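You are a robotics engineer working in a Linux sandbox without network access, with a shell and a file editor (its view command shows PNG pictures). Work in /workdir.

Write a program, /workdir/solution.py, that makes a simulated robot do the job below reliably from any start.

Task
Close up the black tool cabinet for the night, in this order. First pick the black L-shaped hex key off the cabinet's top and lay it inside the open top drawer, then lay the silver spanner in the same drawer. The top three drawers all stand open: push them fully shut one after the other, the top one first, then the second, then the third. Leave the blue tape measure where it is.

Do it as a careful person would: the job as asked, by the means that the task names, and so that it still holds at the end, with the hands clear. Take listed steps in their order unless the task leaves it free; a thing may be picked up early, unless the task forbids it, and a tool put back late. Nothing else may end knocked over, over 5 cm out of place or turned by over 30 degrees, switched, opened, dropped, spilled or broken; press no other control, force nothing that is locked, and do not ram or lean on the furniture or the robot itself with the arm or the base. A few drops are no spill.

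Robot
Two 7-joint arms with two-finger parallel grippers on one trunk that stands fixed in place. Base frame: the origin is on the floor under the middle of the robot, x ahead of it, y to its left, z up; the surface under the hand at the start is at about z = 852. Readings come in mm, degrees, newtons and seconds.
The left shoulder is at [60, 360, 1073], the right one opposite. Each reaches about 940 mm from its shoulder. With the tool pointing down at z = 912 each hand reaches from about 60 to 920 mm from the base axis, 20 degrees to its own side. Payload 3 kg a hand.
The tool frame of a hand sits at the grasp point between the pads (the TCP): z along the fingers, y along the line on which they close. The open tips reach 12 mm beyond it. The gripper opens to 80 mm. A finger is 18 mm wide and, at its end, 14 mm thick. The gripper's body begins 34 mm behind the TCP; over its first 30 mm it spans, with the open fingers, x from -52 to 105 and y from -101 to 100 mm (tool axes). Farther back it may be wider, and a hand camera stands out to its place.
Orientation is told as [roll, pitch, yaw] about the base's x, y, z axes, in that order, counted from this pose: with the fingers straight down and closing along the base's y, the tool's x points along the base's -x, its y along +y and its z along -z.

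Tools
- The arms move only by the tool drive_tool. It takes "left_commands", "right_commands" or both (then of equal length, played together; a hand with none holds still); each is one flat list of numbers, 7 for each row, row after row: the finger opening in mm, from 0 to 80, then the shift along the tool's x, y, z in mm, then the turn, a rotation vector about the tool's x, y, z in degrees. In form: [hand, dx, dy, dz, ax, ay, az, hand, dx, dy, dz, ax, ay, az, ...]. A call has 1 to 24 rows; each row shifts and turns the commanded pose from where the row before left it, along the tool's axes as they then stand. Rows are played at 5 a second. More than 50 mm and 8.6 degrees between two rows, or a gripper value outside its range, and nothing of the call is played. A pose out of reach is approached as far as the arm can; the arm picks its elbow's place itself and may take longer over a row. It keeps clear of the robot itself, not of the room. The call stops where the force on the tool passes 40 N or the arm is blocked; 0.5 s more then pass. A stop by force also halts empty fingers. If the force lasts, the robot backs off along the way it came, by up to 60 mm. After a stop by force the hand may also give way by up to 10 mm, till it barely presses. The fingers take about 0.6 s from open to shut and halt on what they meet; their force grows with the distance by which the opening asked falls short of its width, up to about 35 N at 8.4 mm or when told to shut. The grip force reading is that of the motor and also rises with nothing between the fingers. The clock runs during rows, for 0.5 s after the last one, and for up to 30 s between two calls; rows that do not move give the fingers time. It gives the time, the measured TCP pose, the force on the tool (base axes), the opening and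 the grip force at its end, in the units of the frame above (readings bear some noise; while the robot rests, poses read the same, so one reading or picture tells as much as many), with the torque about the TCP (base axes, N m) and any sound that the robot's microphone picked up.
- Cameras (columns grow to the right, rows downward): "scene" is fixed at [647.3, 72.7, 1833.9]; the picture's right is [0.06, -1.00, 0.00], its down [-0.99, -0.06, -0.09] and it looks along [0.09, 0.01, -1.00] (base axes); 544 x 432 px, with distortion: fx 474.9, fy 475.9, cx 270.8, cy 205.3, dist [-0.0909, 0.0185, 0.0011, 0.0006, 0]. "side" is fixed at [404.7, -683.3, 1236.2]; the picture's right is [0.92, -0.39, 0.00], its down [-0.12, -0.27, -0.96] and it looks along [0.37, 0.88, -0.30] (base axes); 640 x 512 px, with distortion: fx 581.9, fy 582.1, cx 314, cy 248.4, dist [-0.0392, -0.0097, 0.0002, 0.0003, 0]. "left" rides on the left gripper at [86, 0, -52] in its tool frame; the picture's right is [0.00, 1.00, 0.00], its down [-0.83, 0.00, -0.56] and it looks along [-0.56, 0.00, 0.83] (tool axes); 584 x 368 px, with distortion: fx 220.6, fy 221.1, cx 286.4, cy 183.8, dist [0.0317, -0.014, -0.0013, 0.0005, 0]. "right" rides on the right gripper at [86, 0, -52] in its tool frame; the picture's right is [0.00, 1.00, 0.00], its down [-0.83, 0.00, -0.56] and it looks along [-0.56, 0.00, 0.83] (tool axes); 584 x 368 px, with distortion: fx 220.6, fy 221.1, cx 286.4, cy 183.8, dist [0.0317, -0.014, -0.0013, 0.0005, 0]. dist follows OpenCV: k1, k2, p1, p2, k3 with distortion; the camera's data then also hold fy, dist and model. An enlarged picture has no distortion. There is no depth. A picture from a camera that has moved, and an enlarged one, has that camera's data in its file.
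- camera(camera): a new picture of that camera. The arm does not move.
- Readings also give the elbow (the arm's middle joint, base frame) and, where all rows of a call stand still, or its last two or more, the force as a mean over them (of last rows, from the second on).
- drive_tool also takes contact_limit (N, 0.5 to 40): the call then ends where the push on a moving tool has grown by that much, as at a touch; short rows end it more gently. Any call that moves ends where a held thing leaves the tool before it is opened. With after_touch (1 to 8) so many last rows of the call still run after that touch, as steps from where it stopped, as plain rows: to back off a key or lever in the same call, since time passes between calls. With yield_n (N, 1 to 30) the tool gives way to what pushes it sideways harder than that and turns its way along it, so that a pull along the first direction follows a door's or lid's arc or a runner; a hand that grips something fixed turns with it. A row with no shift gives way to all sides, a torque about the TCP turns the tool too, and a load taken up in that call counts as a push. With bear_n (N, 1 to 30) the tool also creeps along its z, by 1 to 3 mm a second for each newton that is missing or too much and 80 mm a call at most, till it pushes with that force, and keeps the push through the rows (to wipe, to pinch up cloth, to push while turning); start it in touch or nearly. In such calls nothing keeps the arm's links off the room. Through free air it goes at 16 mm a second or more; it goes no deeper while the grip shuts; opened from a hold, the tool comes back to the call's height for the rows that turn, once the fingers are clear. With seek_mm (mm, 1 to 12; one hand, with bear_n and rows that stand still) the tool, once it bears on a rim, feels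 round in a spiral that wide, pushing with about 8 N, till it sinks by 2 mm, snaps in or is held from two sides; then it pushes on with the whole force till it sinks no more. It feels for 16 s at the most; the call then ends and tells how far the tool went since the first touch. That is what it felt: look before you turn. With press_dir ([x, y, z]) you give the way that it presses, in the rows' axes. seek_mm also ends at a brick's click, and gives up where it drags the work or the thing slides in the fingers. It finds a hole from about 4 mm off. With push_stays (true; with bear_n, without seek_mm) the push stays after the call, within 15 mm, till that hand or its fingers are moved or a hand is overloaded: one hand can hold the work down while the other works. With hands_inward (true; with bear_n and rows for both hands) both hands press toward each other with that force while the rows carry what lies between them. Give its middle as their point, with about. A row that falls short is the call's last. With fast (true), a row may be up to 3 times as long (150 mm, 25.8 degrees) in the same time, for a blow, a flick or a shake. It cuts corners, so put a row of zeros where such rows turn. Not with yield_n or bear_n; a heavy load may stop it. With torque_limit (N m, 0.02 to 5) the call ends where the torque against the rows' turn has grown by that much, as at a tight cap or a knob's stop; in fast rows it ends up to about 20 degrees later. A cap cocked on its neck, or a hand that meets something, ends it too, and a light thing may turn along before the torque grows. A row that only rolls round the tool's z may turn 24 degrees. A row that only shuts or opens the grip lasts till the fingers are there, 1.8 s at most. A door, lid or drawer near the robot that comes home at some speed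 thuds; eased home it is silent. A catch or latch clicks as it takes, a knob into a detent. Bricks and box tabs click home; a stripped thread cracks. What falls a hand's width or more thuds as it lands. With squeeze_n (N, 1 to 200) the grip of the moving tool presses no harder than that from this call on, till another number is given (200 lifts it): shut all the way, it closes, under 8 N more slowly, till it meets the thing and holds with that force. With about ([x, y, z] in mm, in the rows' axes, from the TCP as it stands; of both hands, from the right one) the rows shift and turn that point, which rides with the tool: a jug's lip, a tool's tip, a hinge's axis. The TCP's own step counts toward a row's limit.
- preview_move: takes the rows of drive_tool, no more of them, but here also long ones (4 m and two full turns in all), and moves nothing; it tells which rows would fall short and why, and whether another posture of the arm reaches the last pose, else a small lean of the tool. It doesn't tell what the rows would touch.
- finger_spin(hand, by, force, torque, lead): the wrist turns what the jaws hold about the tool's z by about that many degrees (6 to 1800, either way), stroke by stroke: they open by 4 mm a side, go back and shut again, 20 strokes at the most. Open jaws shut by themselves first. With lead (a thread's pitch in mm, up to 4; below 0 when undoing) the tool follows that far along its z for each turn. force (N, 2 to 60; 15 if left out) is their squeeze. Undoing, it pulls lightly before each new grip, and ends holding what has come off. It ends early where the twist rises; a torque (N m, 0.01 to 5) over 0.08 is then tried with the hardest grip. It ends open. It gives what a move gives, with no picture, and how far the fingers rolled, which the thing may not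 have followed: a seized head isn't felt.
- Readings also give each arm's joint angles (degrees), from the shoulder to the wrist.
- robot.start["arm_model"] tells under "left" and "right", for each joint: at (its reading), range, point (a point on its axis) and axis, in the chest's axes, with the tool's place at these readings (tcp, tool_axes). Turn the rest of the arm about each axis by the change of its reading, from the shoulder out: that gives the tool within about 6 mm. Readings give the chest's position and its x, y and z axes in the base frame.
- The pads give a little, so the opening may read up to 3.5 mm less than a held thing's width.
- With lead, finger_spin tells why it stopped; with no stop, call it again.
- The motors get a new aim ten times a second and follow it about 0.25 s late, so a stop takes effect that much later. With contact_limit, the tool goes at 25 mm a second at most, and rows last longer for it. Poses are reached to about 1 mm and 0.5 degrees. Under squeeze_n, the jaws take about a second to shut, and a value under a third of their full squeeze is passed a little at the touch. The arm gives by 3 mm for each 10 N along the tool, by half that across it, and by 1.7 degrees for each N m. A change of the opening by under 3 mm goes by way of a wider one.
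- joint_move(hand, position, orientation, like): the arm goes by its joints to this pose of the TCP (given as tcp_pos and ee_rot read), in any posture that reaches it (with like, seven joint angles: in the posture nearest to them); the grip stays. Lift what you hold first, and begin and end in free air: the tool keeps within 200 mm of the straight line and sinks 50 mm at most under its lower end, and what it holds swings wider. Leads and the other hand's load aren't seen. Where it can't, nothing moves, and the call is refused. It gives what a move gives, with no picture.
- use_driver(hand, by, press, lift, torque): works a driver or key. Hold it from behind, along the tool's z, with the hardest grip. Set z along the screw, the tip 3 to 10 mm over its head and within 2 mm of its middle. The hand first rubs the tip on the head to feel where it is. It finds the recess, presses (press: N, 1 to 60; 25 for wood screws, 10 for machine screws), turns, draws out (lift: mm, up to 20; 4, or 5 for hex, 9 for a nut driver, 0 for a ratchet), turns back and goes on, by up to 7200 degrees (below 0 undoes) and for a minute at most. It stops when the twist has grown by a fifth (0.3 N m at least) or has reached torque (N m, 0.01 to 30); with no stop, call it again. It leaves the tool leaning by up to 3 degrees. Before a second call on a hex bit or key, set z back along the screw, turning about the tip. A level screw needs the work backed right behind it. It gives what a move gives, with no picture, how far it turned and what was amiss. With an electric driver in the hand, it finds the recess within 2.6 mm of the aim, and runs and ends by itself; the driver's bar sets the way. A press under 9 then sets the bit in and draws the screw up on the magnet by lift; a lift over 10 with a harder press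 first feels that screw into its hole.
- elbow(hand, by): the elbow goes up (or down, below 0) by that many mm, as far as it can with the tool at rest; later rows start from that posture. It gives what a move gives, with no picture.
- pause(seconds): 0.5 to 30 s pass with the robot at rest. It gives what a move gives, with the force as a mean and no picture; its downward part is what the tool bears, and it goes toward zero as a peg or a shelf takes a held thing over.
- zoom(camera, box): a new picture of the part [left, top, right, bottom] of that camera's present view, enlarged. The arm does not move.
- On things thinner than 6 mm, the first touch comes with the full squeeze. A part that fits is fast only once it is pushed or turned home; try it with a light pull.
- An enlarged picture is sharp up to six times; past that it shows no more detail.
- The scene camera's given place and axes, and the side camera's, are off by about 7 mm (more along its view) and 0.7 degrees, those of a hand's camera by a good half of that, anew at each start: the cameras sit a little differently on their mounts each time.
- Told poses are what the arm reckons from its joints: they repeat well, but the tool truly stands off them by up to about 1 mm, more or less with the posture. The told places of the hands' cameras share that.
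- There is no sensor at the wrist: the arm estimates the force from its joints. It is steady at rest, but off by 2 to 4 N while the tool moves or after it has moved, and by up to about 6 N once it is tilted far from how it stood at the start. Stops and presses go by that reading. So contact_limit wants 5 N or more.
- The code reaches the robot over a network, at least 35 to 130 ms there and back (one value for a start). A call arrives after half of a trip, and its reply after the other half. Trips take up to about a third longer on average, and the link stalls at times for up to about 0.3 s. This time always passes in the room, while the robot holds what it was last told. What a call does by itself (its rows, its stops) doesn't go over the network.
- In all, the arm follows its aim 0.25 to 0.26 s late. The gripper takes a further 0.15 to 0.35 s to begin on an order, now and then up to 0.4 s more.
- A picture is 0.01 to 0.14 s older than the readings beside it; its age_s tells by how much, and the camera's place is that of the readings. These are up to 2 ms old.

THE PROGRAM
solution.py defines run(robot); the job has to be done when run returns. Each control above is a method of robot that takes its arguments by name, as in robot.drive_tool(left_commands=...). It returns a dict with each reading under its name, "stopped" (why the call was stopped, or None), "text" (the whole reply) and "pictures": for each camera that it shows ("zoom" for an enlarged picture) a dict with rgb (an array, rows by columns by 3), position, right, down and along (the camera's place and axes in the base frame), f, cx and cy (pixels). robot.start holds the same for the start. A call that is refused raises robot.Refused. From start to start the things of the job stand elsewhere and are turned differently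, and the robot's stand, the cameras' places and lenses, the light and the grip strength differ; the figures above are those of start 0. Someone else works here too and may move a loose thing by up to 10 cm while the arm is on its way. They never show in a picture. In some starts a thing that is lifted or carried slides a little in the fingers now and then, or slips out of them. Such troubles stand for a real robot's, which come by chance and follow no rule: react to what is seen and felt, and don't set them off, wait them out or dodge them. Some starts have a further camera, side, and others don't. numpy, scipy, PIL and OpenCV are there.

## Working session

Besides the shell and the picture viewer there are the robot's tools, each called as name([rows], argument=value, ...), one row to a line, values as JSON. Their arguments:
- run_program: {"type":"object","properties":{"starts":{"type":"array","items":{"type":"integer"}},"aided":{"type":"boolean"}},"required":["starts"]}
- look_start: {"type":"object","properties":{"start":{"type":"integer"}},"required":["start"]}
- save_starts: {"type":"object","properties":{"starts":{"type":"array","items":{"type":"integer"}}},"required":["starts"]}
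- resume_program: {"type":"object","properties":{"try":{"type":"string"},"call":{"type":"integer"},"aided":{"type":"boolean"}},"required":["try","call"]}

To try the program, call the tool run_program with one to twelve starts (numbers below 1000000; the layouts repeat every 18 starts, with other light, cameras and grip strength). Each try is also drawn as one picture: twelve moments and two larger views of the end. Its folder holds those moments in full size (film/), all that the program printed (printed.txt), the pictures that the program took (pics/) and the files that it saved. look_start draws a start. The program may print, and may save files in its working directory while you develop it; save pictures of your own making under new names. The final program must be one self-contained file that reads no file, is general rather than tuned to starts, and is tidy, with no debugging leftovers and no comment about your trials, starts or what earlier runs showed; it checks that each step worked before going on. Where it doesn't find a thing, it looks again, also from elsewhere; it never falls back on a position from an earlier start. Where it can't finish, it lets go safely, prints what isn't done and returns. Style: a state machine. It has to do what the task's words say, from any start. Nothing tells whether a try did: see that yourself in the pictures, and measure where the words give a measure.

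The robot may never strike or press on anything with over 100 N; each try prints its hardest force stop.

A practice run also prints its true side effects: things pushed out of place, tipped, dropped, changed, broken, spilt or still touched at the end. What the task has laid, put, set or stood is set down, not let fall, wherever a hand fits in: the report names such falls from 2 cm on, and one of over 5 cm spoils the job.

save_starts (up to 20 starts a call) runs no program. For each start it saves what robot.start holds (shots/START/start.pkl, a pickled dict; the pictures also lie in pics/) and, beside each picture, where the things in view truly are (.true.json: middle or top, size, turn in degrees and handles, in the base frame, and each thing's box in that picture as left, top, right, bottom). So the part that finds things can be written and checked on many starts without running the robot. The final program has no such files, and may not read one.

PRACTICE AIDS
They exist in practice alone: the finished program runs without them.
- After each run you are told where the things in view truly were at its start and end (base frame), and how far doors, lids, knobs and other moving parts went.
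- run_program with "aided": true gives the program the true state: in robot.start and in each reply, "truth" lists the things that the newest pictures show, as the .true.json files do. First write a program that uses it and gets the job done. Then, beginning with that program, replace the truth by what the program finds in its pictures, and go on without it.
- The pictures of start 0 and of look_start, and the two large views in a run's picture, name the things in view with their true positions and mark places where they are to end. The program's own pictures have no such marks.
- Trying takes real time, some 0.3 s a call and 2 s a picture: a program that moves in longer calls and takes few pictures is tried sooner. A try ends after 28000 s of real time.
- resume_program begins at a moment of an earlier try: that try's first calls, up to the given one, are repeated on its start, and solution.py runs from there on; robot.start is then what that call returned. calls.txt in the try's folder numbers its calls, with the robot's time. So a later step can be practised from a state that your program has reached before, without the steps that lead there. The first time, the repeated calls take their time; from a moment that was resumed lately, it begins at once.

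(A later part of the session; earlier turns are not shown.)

View /workdir/runs/035_start78/film.png

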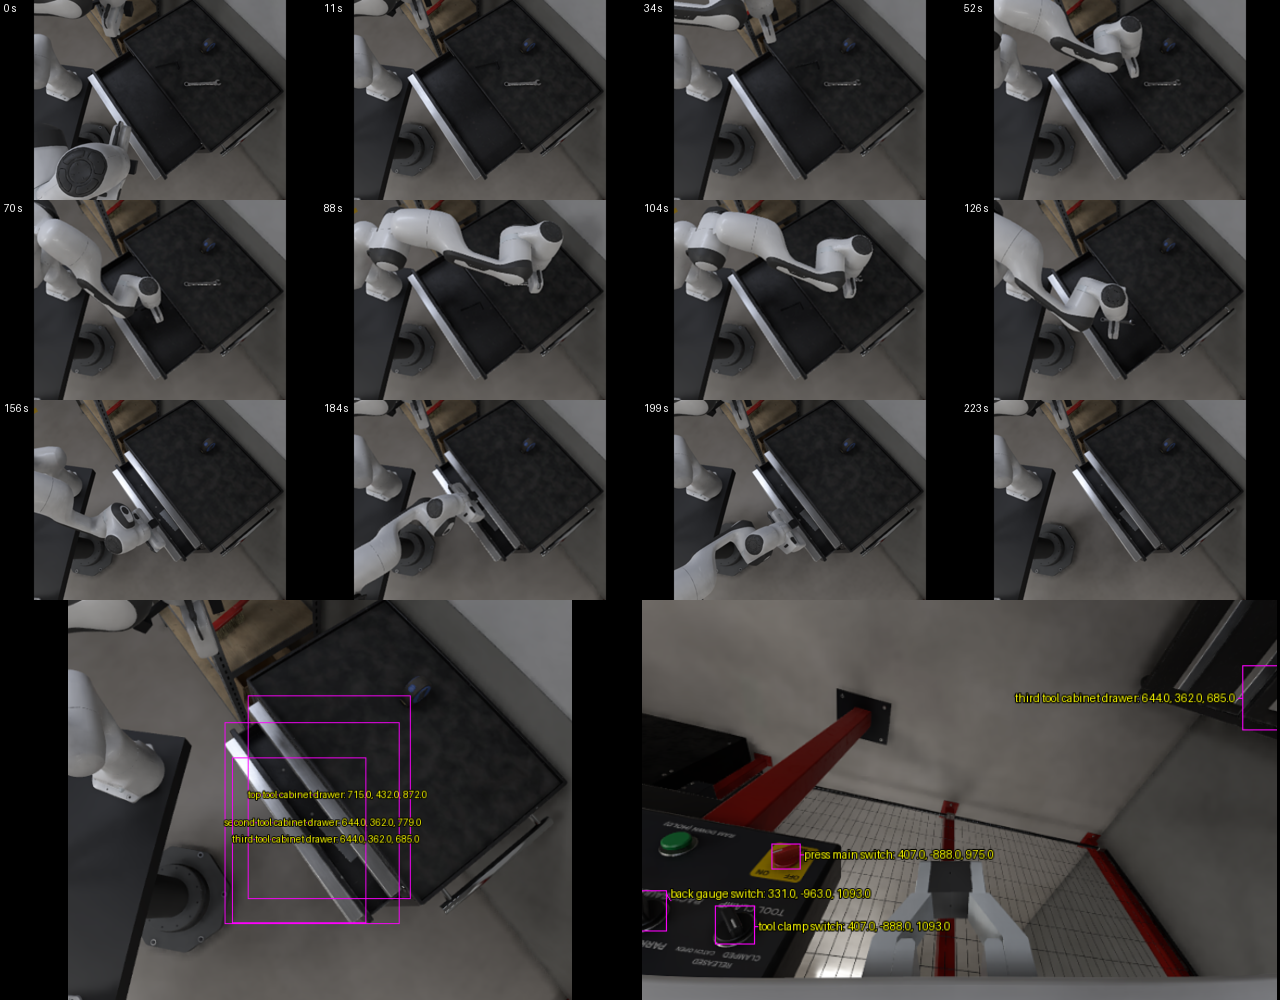

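```bash
cd /workdir/dev; cat src/50_job.py
```

```text
# ---------------------------------------------------------------- the job

class State(Enum):
    LOCATE = auto()        # find the cabinet
    SURVEY = auto()        # measure it closely with a hand's camera
    SEEK = auto()          # find the next thing
    APPROACH = auto()      # plan how to take it, and go over it
    AIM = auto()           # look at it again and come down to just above it
    SLIDE = auto()         # draw it to where it lies flat and the fingers can take it
    PINCH = auto()         # take hold of it
    CARRY = auto()         # lift it and bring it over the drawer
    PUT_BACK = auto()      # set it down where it lay, as its way is blocked
    RECOVER = auto()       # look where it went after it slipped
    WIDEN = auto()         # draw the drawer out further, so that what fell in comes to lie flat, in sight and in reach
    LAY = auto()           # set it down and let go
    CONFIRM = auto()       # see that it lies in the drawer
    SHUT = auto()          # push the next drawer home
    INSPECT = auto()       # withdraw and see that all is shut
    GIVE_UP = auto()
    END = auto()


class Job:
    """The state machine. Each state has a method of its name, which returns the next state."""

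    LOOKOUTS = (("left", 0.0), ("left", 40.0), ("right", -40.0), ("right", 0.0))
    VISITS = {State.LOCATE: 1 + len(LOOKOUTS), State.SURVEY: 3, State.SEEK: 14,
              State.APPROACH: 30, State.AIM: 40, State.SHUT: 4}

    def __init__(self, robot):
        self.rig = Rig(robot)
        self.eyes = Eyes(self.rig)
        self.to_lay, self.to_shut, self.mishaps = [KEY, SPANNER], [0, 1, 2], []
        self.at_work, self.hand = set(HANDS), None
        self.touch, self.failed, self.doubted, self.askew, self.slid = None, [], None, False, False
        self.visits, self.misses, self.inspections = Counter(), 0, 0

    def run(self):
        state = State.LOCATE
        while state is not State.END:
            self.visits[state] += 1
            if self.visits[state] > self.VISITS.get(state, 20):
                state = State.GIVE_UP
            try:
                state = getattr(self, state.name.lower())()
            except Exception as trouble:
                print(f"Step {state.name} broke off: {trouble!r}")
                state = State.END if state is State.GIVE_UP else State.GIVE_UP
        left = ([f"the {shape.name} isn't laid in the drawer" for shape in self.to_lay]
                + [f"the {DRAWERS[index]} drawer isn't shut" for index in self.to_shut])
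        if left:
            print("Not done: " + "; ".join(left) + ".", *self.mishaps)
        elif self.mishaps:
            print("The three drawers are shut, but not all is done.", *self.mishaps)
        else:
            print("The hex key and the spanner are laid in the top drawer, and the three drawers are shut.")

    # ------------------------------------------------------------ shared steps

    def planner(self, without=None):
        return Planner(self.rig.cabinet, self.rig.arms, self.eyes.others(without), self.failed)

    def next_step(self):
        self.touch, self.failed, self.doubted, self.askew, self.slid = None, [], None, False, False
        self.visits, self.misses = Counter(), 0
        if self.to_lay:
            return State.APPROACH if self.to_lay[0] in self.eyes.things else State.SEEK
        return State.SHUT if self.to_shut else State.INSPECT

    def glide(self, hand, waypoints, swivel):
        """Go along a way by the joints; tells why it stopped early, else None."""
        for pose, lean in self.planner().hops(hand, self.rig.pose(hand), waypoints, swivel):
            stopped = self.rig.swing(hand, pose, lean)
            if stopped:
                return stopped
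        return None

    def park(self, hands):
        for hand in sorted(self.at_work & set(hands)):
            planner = self.planner()
            pose = planner.parking(hand, self.rig.cabinet.from_base(self.eyes.scene.position))
            way = planner.route(hand, self.rig.pose(hand), pose, self.rig.opening[hand])
            if not self.glide(hand, way, (planner.elbow(hand, [pose]) or (0.0,))[0]):
                self.at_work.discard(hand)
            self.rig.rest()

    def travel(self, hand, pose, swivel, opening):
        """Bring an empty hand to a pose, with the other one out of its way; tells whether it got there."""
        self.park(set(HANDS) - {hand})
        self.at_work.add(hand)
        self.hand = hand
        way = self.planner().route(hand, self.rig.pose(hand), pose, max(opening, self.rig.opening[hand]))
        self.rig.grip(hand, min(opening, self.rig.opening[hand]))
        stopped = self.glide(hand, way, swivel)
        self.rig.grip(hand, opening)
        return not stopped and self.rig.trim(hand, pose)

    def withdraw(self):
        """Lift the empty hand straight off the surface under it, and open it for a clear view."""
        pose = self.rig.pose(self.hand)
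        lifted = shifted(pose, z=max(HOVER_UP, TOP_Z + tip_drop(pose[4]) + HOVER_UP - pose[2]))
        self.rig.move(self.hand, [lifted, backed(lifted, HOVER_BACK)] if pose[2] > TOP_Z else [lifted], step=12.0)
        self.rig.grip(self.hand, 80.0)
        self.rig.rest()

    def let_go(self, pose):
        """Ease the held thing off the surface that it has touched, release it there and withdraw."""
        self.rig.move(self.hand, [shifted(pose, z=self.rig.pose(self.hand)[2] + 1.0 - pose[2])])
        self.rig.grip(self.hand, self.touch.width + RELEASE)
        self.withdraw()

    def choose(self, like=None):
        """A touch like the given one, else a pinch, else a slide; a thing that may lie askew gets them by turns."""
        thing, slide_first = self.eyes.things[self.to_lay[0]], self.askew and not self.slid
        planner = self.planner(without=thing.shape)
        picks, slides = partial(planner.picks, thing), partial(planner.slides, thing, askew=self.askew)
        first, second = (slides, picks) if slide_first else (picks, slides)
        again = like and not (slide_first and like.width) and (picks if like.width else slides)(like)
        touches = again or first() or second()
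        return touches[0] if touches else None

    def holding(self):
        if not (self.touch and self.touch.width) or self.rig.opening[self.hand]:
            return False
        return self.touch.width - 5.0 < self.rig.gap(self.hand) < self.touch.width + 4.0

    def has_fallen(self):
        """Whether the next thing was lifted before, and so may lie anyhow."""
        return self.visits[State.CARRY] > 0

    def borne_out(self, thing):
        """Whether a new sighting puts the thing where a doubted one did."""
        return self.doubted is not None and self.doubted is not thing and self.doubted.apart(thing) < 8.0

    # ------------------------------------------------------------ finding the cabinet and the things

    def locate(self):
        """Look from above and, where that didn't serve, round the room with the hands' cameras."""
        if self.visits[State.LOCATE] == 1:
            self.rig.refer_to(search_cabinet(self.eyes.scene)[1])
            self.park(HANDS)
            views = [self.eyes.look("scene"), self.eyes.scene]
            self.eyes.scene = views[0]
        else:
            hand, yaw = self.LOOKOUTS[self.visits[State.LOCATE] - 2]
            place = self.rig.cabinet.from_base((400.0, 180.0 * SIDE[hand], 1230.0))
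            self.travel(hand, np.array([*place, yaw - self.rig.cabinet.yaw, 0.0]), 0.0, 80.0)
            views = [self.eyes.look(hand)]
        for view in views:
            score, cabinet = search_cabinet(view)
            cabinet.out[0] = measure_opening(view, cabinet, 0)
            if score > 2.5 and cabinet.out[0]:
                self.eyes.survey.begin(cabinet)
                self.eyes.measure(view, 20.0 if view.camera == "scene" else 30.0, with_drawer=True)
                return State.SURVEY
        return State.LOCATE

    def survey(self):
        """Look back over the front rim at the drawer."""
        choices = itertools.product(HANDS, ((0.0, 155.0), (30.0, 125.0)), (-240.0, -150.0, -50.0, 50.0, 150.0, 240.0))
        stands = self.planner().stands((hand, np.array([a, b, TRAVEL_Z - 10.0, -SIDE[hand] * yaw, 0.0]))
                                       for hand, (a, yaw), b in choices)
        elsewhere = [stand for stand in stands if self.rig.miss(*stand[:2]) > 40.0]
        for hand, pose, swivel in elsewhere[self.visits[State.SURVEY] - 1:][:1]:
            if self.travel(hand, pose, swivel, 80.0):
                self.eyes.measure(self.eyes.look(hand), 25.0, with_drawer=True)
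                if self.eyes.survey.doubt[3] < 2.0:
                    return State.SEEK
        return State.SURVEY

    def seek(self):
        """Search the whole top and the drawer: from above and, where that didn't serve, with a hand's camera."""
        wanted, out, fell = self.to_lay[0], self.rig.cabinet.out[0], self.has_fallen()
        surfaces = ((TOP_Z, 0.0, DEPTH), (FLOOR_Z, -out, 0.0))
        self.misses += 1
        if self.misses % 2:
            self.park(HANDS)
            for z, a0, a1 in surfaces:
                if self.eyes.scan(self.eyes.close_up(a0, a1, z), wanted, z, ((a0 + a1) / 2, 0.0), HALF_WIDTH):
                    return State.APPROACH
            self.askew = fell and any(self.eyes.scan_change(wanted, z, ((a0 + a1) / 2, 0.0)) for z, a0, a1 in surfaces)
            return State.APPROACH if self.askew else State.SEEK
        for a, b in ((130.0, 190.0), (130.0, 0.0), (130.0, -190.0), (-130.0, -150.0), (-130.0, 150.0)):
            stands = (stand for back in (0.0, 60.0, 120.0) for stand in self.planner().stands(
                (hand, np.array([a - back, b, TRAVEL_Z + 20.0, yaw, 34.0]))
                for hand in HANDS for yaw in (135.0, 180.0, 225.0)))
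            for hand, pose, swivel in itertools.islice(stands, 1):
                if self.travel(hand, pose, swivel, 80.0):
                    view = self.eyes.look(hand)
                    self.eyes.measure(view, 8.0)
                    if any(self.eyes.scan(view, wanted, z, (a + 50.0, b), 260.0) for z, _, _ in surfaces):
                        return State.APPROACH
        last = self.eyes.things.pop(wanted, None)
        return State.WIDEN if fell and not (last and last.z == TOP_Z) else State.SEEK

    # ------------------------------------------------------------ laying a thing in the drawer

    def approach(self):
        self.touch = touch = self.choose()
        if touch is None:
            self.failed = []
            return State.WIDEN if self.eyes.things[self.to_lay[0]].z == FLOOR_Z else State.SEEK
        if self.travel(touch.hand, touch.hover, touch.swivel, 80.0):
            return State.AIM
        self.failed.append(touch)
        return State.APPROACH

    def aim(self):
        hand, planned, old = self.hand, self.touch, self.eyes.things[self.to_lay[0]]
        view = self.eyes.look(hand)
        self.eyes.measure(view, 8.0)
        if self.eyes.scan(view, old.shape, old.z, old.middle, 200.0):
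            self.misses = 0
        elif planned and self.has_fallen():
            self.askew = True
        elif not self.borne_out(old):
            self.doubted = old
            return State.SEEK
        self.touch = touch = planned and self.choose(like=planned)
        if not (touch and touch.resembles(planned)):
            self.failed += [planned] if planned else []
            return State.APPROACH
        if not self.rig.reaches(hand, [*touch.approach, *touch.way]):
            self.failed.append(touch)
            return State.APPROACH
        self.rig.grip(hand, touch.opening)
        if self.rig.move(hand, touch.approach[:3], step=12.0, turn_step=4.0) or not self.rig.trim(hand, touch.above):
            self.failed.append(touch)
        elif not touch.width:
            return State.SLIDE
        elif self.askew or self.borne_out(touch.thing) or not self.eyes.has_left(hand, touch.thing):
            return State.PINCH
        self.doubted = touch.thing
        self.rig.move(hand, [touch.hover], step=12.0)
        self.rig.grip(hand, 80.0)
        self.rig.rest()
        return State.AIM

    def slide(self):
        touch, hand = self.touch, self.hand
        height = self.rig.touch_down(hand, touch.pose)
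        if -5.5 < height < 20.0:
            self.rig.move(hand, [shifted(touch.pose, z=height - 1.0)])
            self.rig.move(hand, [shifted(touch.way[0], z=height - 1.0)], step=6.0, turn_step=2.0, contact_limit=20.0)
            self.rig.rest()
            self.eyes.things[touch.thing.shape], self.misses = touch.taken_to(self.rig.pose(hand)), 0
        self.withdraw()
        self.failed.append(touch)
        self.touch, self.askew, self.slid = None, False, True
        return State.AIM

    def pinch(self):
        """Shut the fingers on it; if that drags the hand aside, they have caught something fixed."""
        touch, hand, self.slid = self.touch, self.hand, False
        if self.rig.touch_down(hand, touch.pose) < 2.8:
            pose = self.rig.pose(hand)
            self.rig.grip(hand, 0.0)
            self.rig.rest()
            if self.holding() and self.rig.miss(hand, pose) < 4.0:
                return State.CARRY
            self.rig.grip(hand, touch.opening)
        self.withdraw()
        self.failed.append(touch)
        self.touch, self.doubted, self.askew = None, touch.thing, True
        return State.AIM

    def carry(self):
        touch, hand = self.touch, self.hand
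        stopped = self.rig.move(hand, touch.way[:1], step=8.0)
        if not stopped and self.holding():
            stopped = self.glide(hand, touch.way[1:-1], touch.swivel)
        if not stopped and self.holding():
            stopped = not self.rig.trim(hand, touch.way[-2])
        if not self.holding():
            return State.RECOVER
        return State.PUT_BACK if stopped else State.LAY

    def put_back(self):
        touch, hand = self.touch, self.hand
        pose = self.rig.pose(hand)
        self.failed.append(touch)
        for waypoint in (shifted(pose, z=touch.way[0][2] - pose[2]), touch.way[0]):
            if self.rig.move(hand, [waypoint], step=12.0, turn_step=4.0) and self.holding():
                return State.GIVE_UP
            if not self.holding():
                return State.RECOVER
        self.rig.touch_down(hand, touch.pose)
        self.let_go(touch.pose)
        return State.AIM

    def recover(self):
        shape, place = self.to_lay[0], self.rig.pose(self.hand)[:2]
        del self.eyes.things[shape]
        if self.visits[State.RECOVER] > 1:
            self.failed.append(self.touch)
        self.rig.grip(self.hand, self.touch.width + RELEASE)
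        self.withdraw()
        view = self.eyes.look(self.hand)
        levels = (TOP_Z, FLOOR_Z) if place[0] > 0.0 else (FLOOR_Z, TOP_Z)
        return State.APPROACH if any(self.eyes.scan(view, shape, z, place, 230.0) for z in levels) else State.SEEK

    def widen(self):
        pull = self.visits[State.WIDEN] < 4 and self.planner().pull()
        if not pull:
            shape = self.to_lay.pop(0)
            where = "lies in the drawer as it fell" if shape in self.eyes.things else "wasn't seen again"
            self.mishaps.append(f"The {shape.name} left the hand and {where}.")
            return self.next_step()
        hand, (above, behind, end), swivel = pull
        if self.travel(hand, above, swivel, 0.0) and self.rig.reaches(hand, [behind, end]):
            if not self.rig.move(hand, [behind], step=5.0, contact_limit=8.0):
                self.rig.move(hand, [end], step=4.0, contact_limit=22.0)
                self.rig.rest()
                pose = self.rig.pose(hand)
                self.eyes.note_pull(max(0.0, PANEL + 9.0 - pose[0] - self.rig.cabinet.out[0]))
                self.rig.move(hand, [shifted(pose, a=12.0)], step=6.0)
            self.withdraw()
        self.misses = 0
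        return State.SEEK

    def lay(self):
        """Let go where it touches the floor; the key does so early if its short leg hangs down."""
        touch, berth = self.touch, self.touch.way[-1]
        height = self.rig.touch_down(self.hand, berth)
        if not self.holding():
            return State.RECOVER
        if height > 36.0:
            return State.PUT_BACK
        self.let_go(berth)
        self.eyes.things[touch.thing.shape] = replace(touch.taken_to(berth), z=FLOOR_Z)
        return State.CONFIRM

    def confirm(self):
        laid = self.eyes.things[self.to_lay[0]]
        if not self.eyes.scan(self.eyes.look(self.hand), laid.shape, FLOOR_Z, laid.middle, 130.0):
            self.park(HANDS)
            view = self.eyes.close_up(-self.rig.cabinet.out[0], 0.0, FLOOR_Z)
            if not self.eyes.scan(view, laid.shape, FLOOR_Z, laid.middle, 200.0):
                return State.SEEK
        self.to_lay.pop(0)
        return self.next_step()

    # ------------------------------------------------------------ shutting the drawers

    def shut(self):
        index, cabinet = self.to_shut[0], self.rig.cabinet
        if index or self.failed:
            cabinet.out[index] = measure_opening(self.eyes.look("scene"), cabinet, index) or cabinet.out[index]
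        self.eyes.things = {shape: thing for shape, thing in self.eyes.things.items() if thing.z == TOP_Z}
        pushes = self.planner().pushes(index, self.hand)
        if not pushes:
            return State.GIVE_UP
        push, hand = pushes[0], pushes[0].hand
        self.failed.append(push)
        if not (self.travel(hand, push.stations[0], push.swivel, 0.0) and self.rig.reaches(hand, push.stations[1:])):
            return State.SHUT
        quick = np.linspace(push.length, 20.0, int(push.length / 15.0) + 2)[1:]
        if not self.rig.follow(hand, [push.pose(out) for out in quick], contact_limit=22.0):
            self.rig.follow(hand, [push.pose(out) for out in np.arange(18.5, -11.0, -1.25)], contact_limit=15.0)
        self.rig.rest()
        end = self.rig.pose(hand)
        left = push.pose(0.0)[0] - end[0]
        self.rig.move(hand, [shifted(end, a=-70.0)], step=12.0)
        self.rig.rest()
        if left > 5.0:
            cabinet.out[index] = left
            return State.SHUT
        cabinet.out[self.to_shut.pop(0)] = 0.0
        return self.next_step()

    def inspect(self):
        self.park(HANDS)
        view, cabinet = self.eyes.look("scene"), self.rig.cabinet
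        cabinet.out = [measure_opening(view, cabinet, index) or 0.0 for index in range(3)]
        self.to_shut = [index for index in range(3) if cabinet.out[index]]
        self.inspections += 1
        return self.next_step() if self.to_shut and self.inspections < 3 else State.END

    def give_up(self):
        """Set down whatever is held, where it came from or else on what is under it, and withdraw."""
        if self.holding():
            self.put_back()
        if self.holding():
            pose = self.rig.pose(self.hand)
            floor = shifted(pose, z=FLOOR_Z + tip_drop(pose[4]) - pose[2])
            self.rig.touch_down(self.hand, floor)
            self.let_go(floor)
        self.park(HANDS)
        return State.END


def run(robot):
    Job(robot).run()
```

```bash
cd /workdir; ls runs | tail -20; ls runs/035_start78; cat runs/035_start78/printed.txt; cat runs/035_start78/calls.txt | tail -80
```

```text
033_start10
033_start12
033_start17
033_start20
033_start21
033_start4
033_start6
034_start17
035_start70
035_start71
035_start72
035_start73
035_start74
035_start75
035_start76
035_start77
035_start78
035_start79
035_start80
035_start81
calls.txt
film
film.png
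pics
printed.txt
solution.py
Not done: the top drawer isn't shut; the second drawer isn't shut; the third drawer isn't shut.
65 101.5 s drive_tool
66 102.5 s pause
67 104.1 s drive_tool
68 105.5 s joint_move
69 106.7 s joint_move
70 107.7 s joint_move
71 108.8 s pause
72 112.1 s drive_tool
73 115.5 s drive_tool
74 117.8 s drive_tool
75 118.8 s pause
76 119.6 s drive_tool
77 121.1 s drive_tool
78 123.9 s drive_tool
79 125.9 s drive_tool
80 126.9 s pause
81 127.0 s camera
82 130.5 s drive_tool
83 132.0 s joint_move
84 133.5 s joint_move
85 134.8 s joint_move
86 137.2 s joint_move
87 138.2 s pause
88 138.3 s preview_move
89 148.2 s drive_tool
90 151.9 s drive_tool
91 153.0 s pause
92 154.8 s drive_tool
93 155.8 s pause
94 155.9 s camera
95 158.9 s joint_move
96 160.4 s joint_move
97 161.8 s joint_move
98 163.0 s joint_move
99 164.2 s joint_move
100 165.2 s pause
101 167.4 s drive_tool
102 168.7 s joint_move
103 170.0 s joint_move
104 171.1 s joint_move
105 172.3 s joint_move
106 173.7 s joint_move
107 175.0 s joint_move
108 176.3 s joint_move
109 177.7 s joint_move
110 178.8 s pause
111 178.8 s preview_move
112 180.1 s drive_tool
113 183.6 s drive_tool
114 184.6 s pause
115 186.4 s drive_tool
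116 187.4 s pause
117 187.5 s camera
118 189.2 s joint_move
119 190.3 s pause
120 190.3 s preview_move
121 191.6 s drive_tool
122 194.9 s drive_tool
123 196.0 s pause
124 197.8 s drive_tool
125 198.8 s pause
126 198.9 s camera
127 200.6 s joint_move
128 201.7 s joint_move
129 202.8 s pause
130 202.8 s preview_move
131 204.1 s drive_tool
132 207.5 s drive_tool
133 208.6 s pause
134 210.3 s drive_tool
135 211.4 s pause
136 212.8 s joint_move
137 214.1 s joint_move
138 215.4 s joint_move
139 216.7 s joint_move
140 217.8 s joint_move
141 219.1 s joint_move
142 220.4 s joint_move
143 221.7 s joint_move
144 222.8 s pause
```

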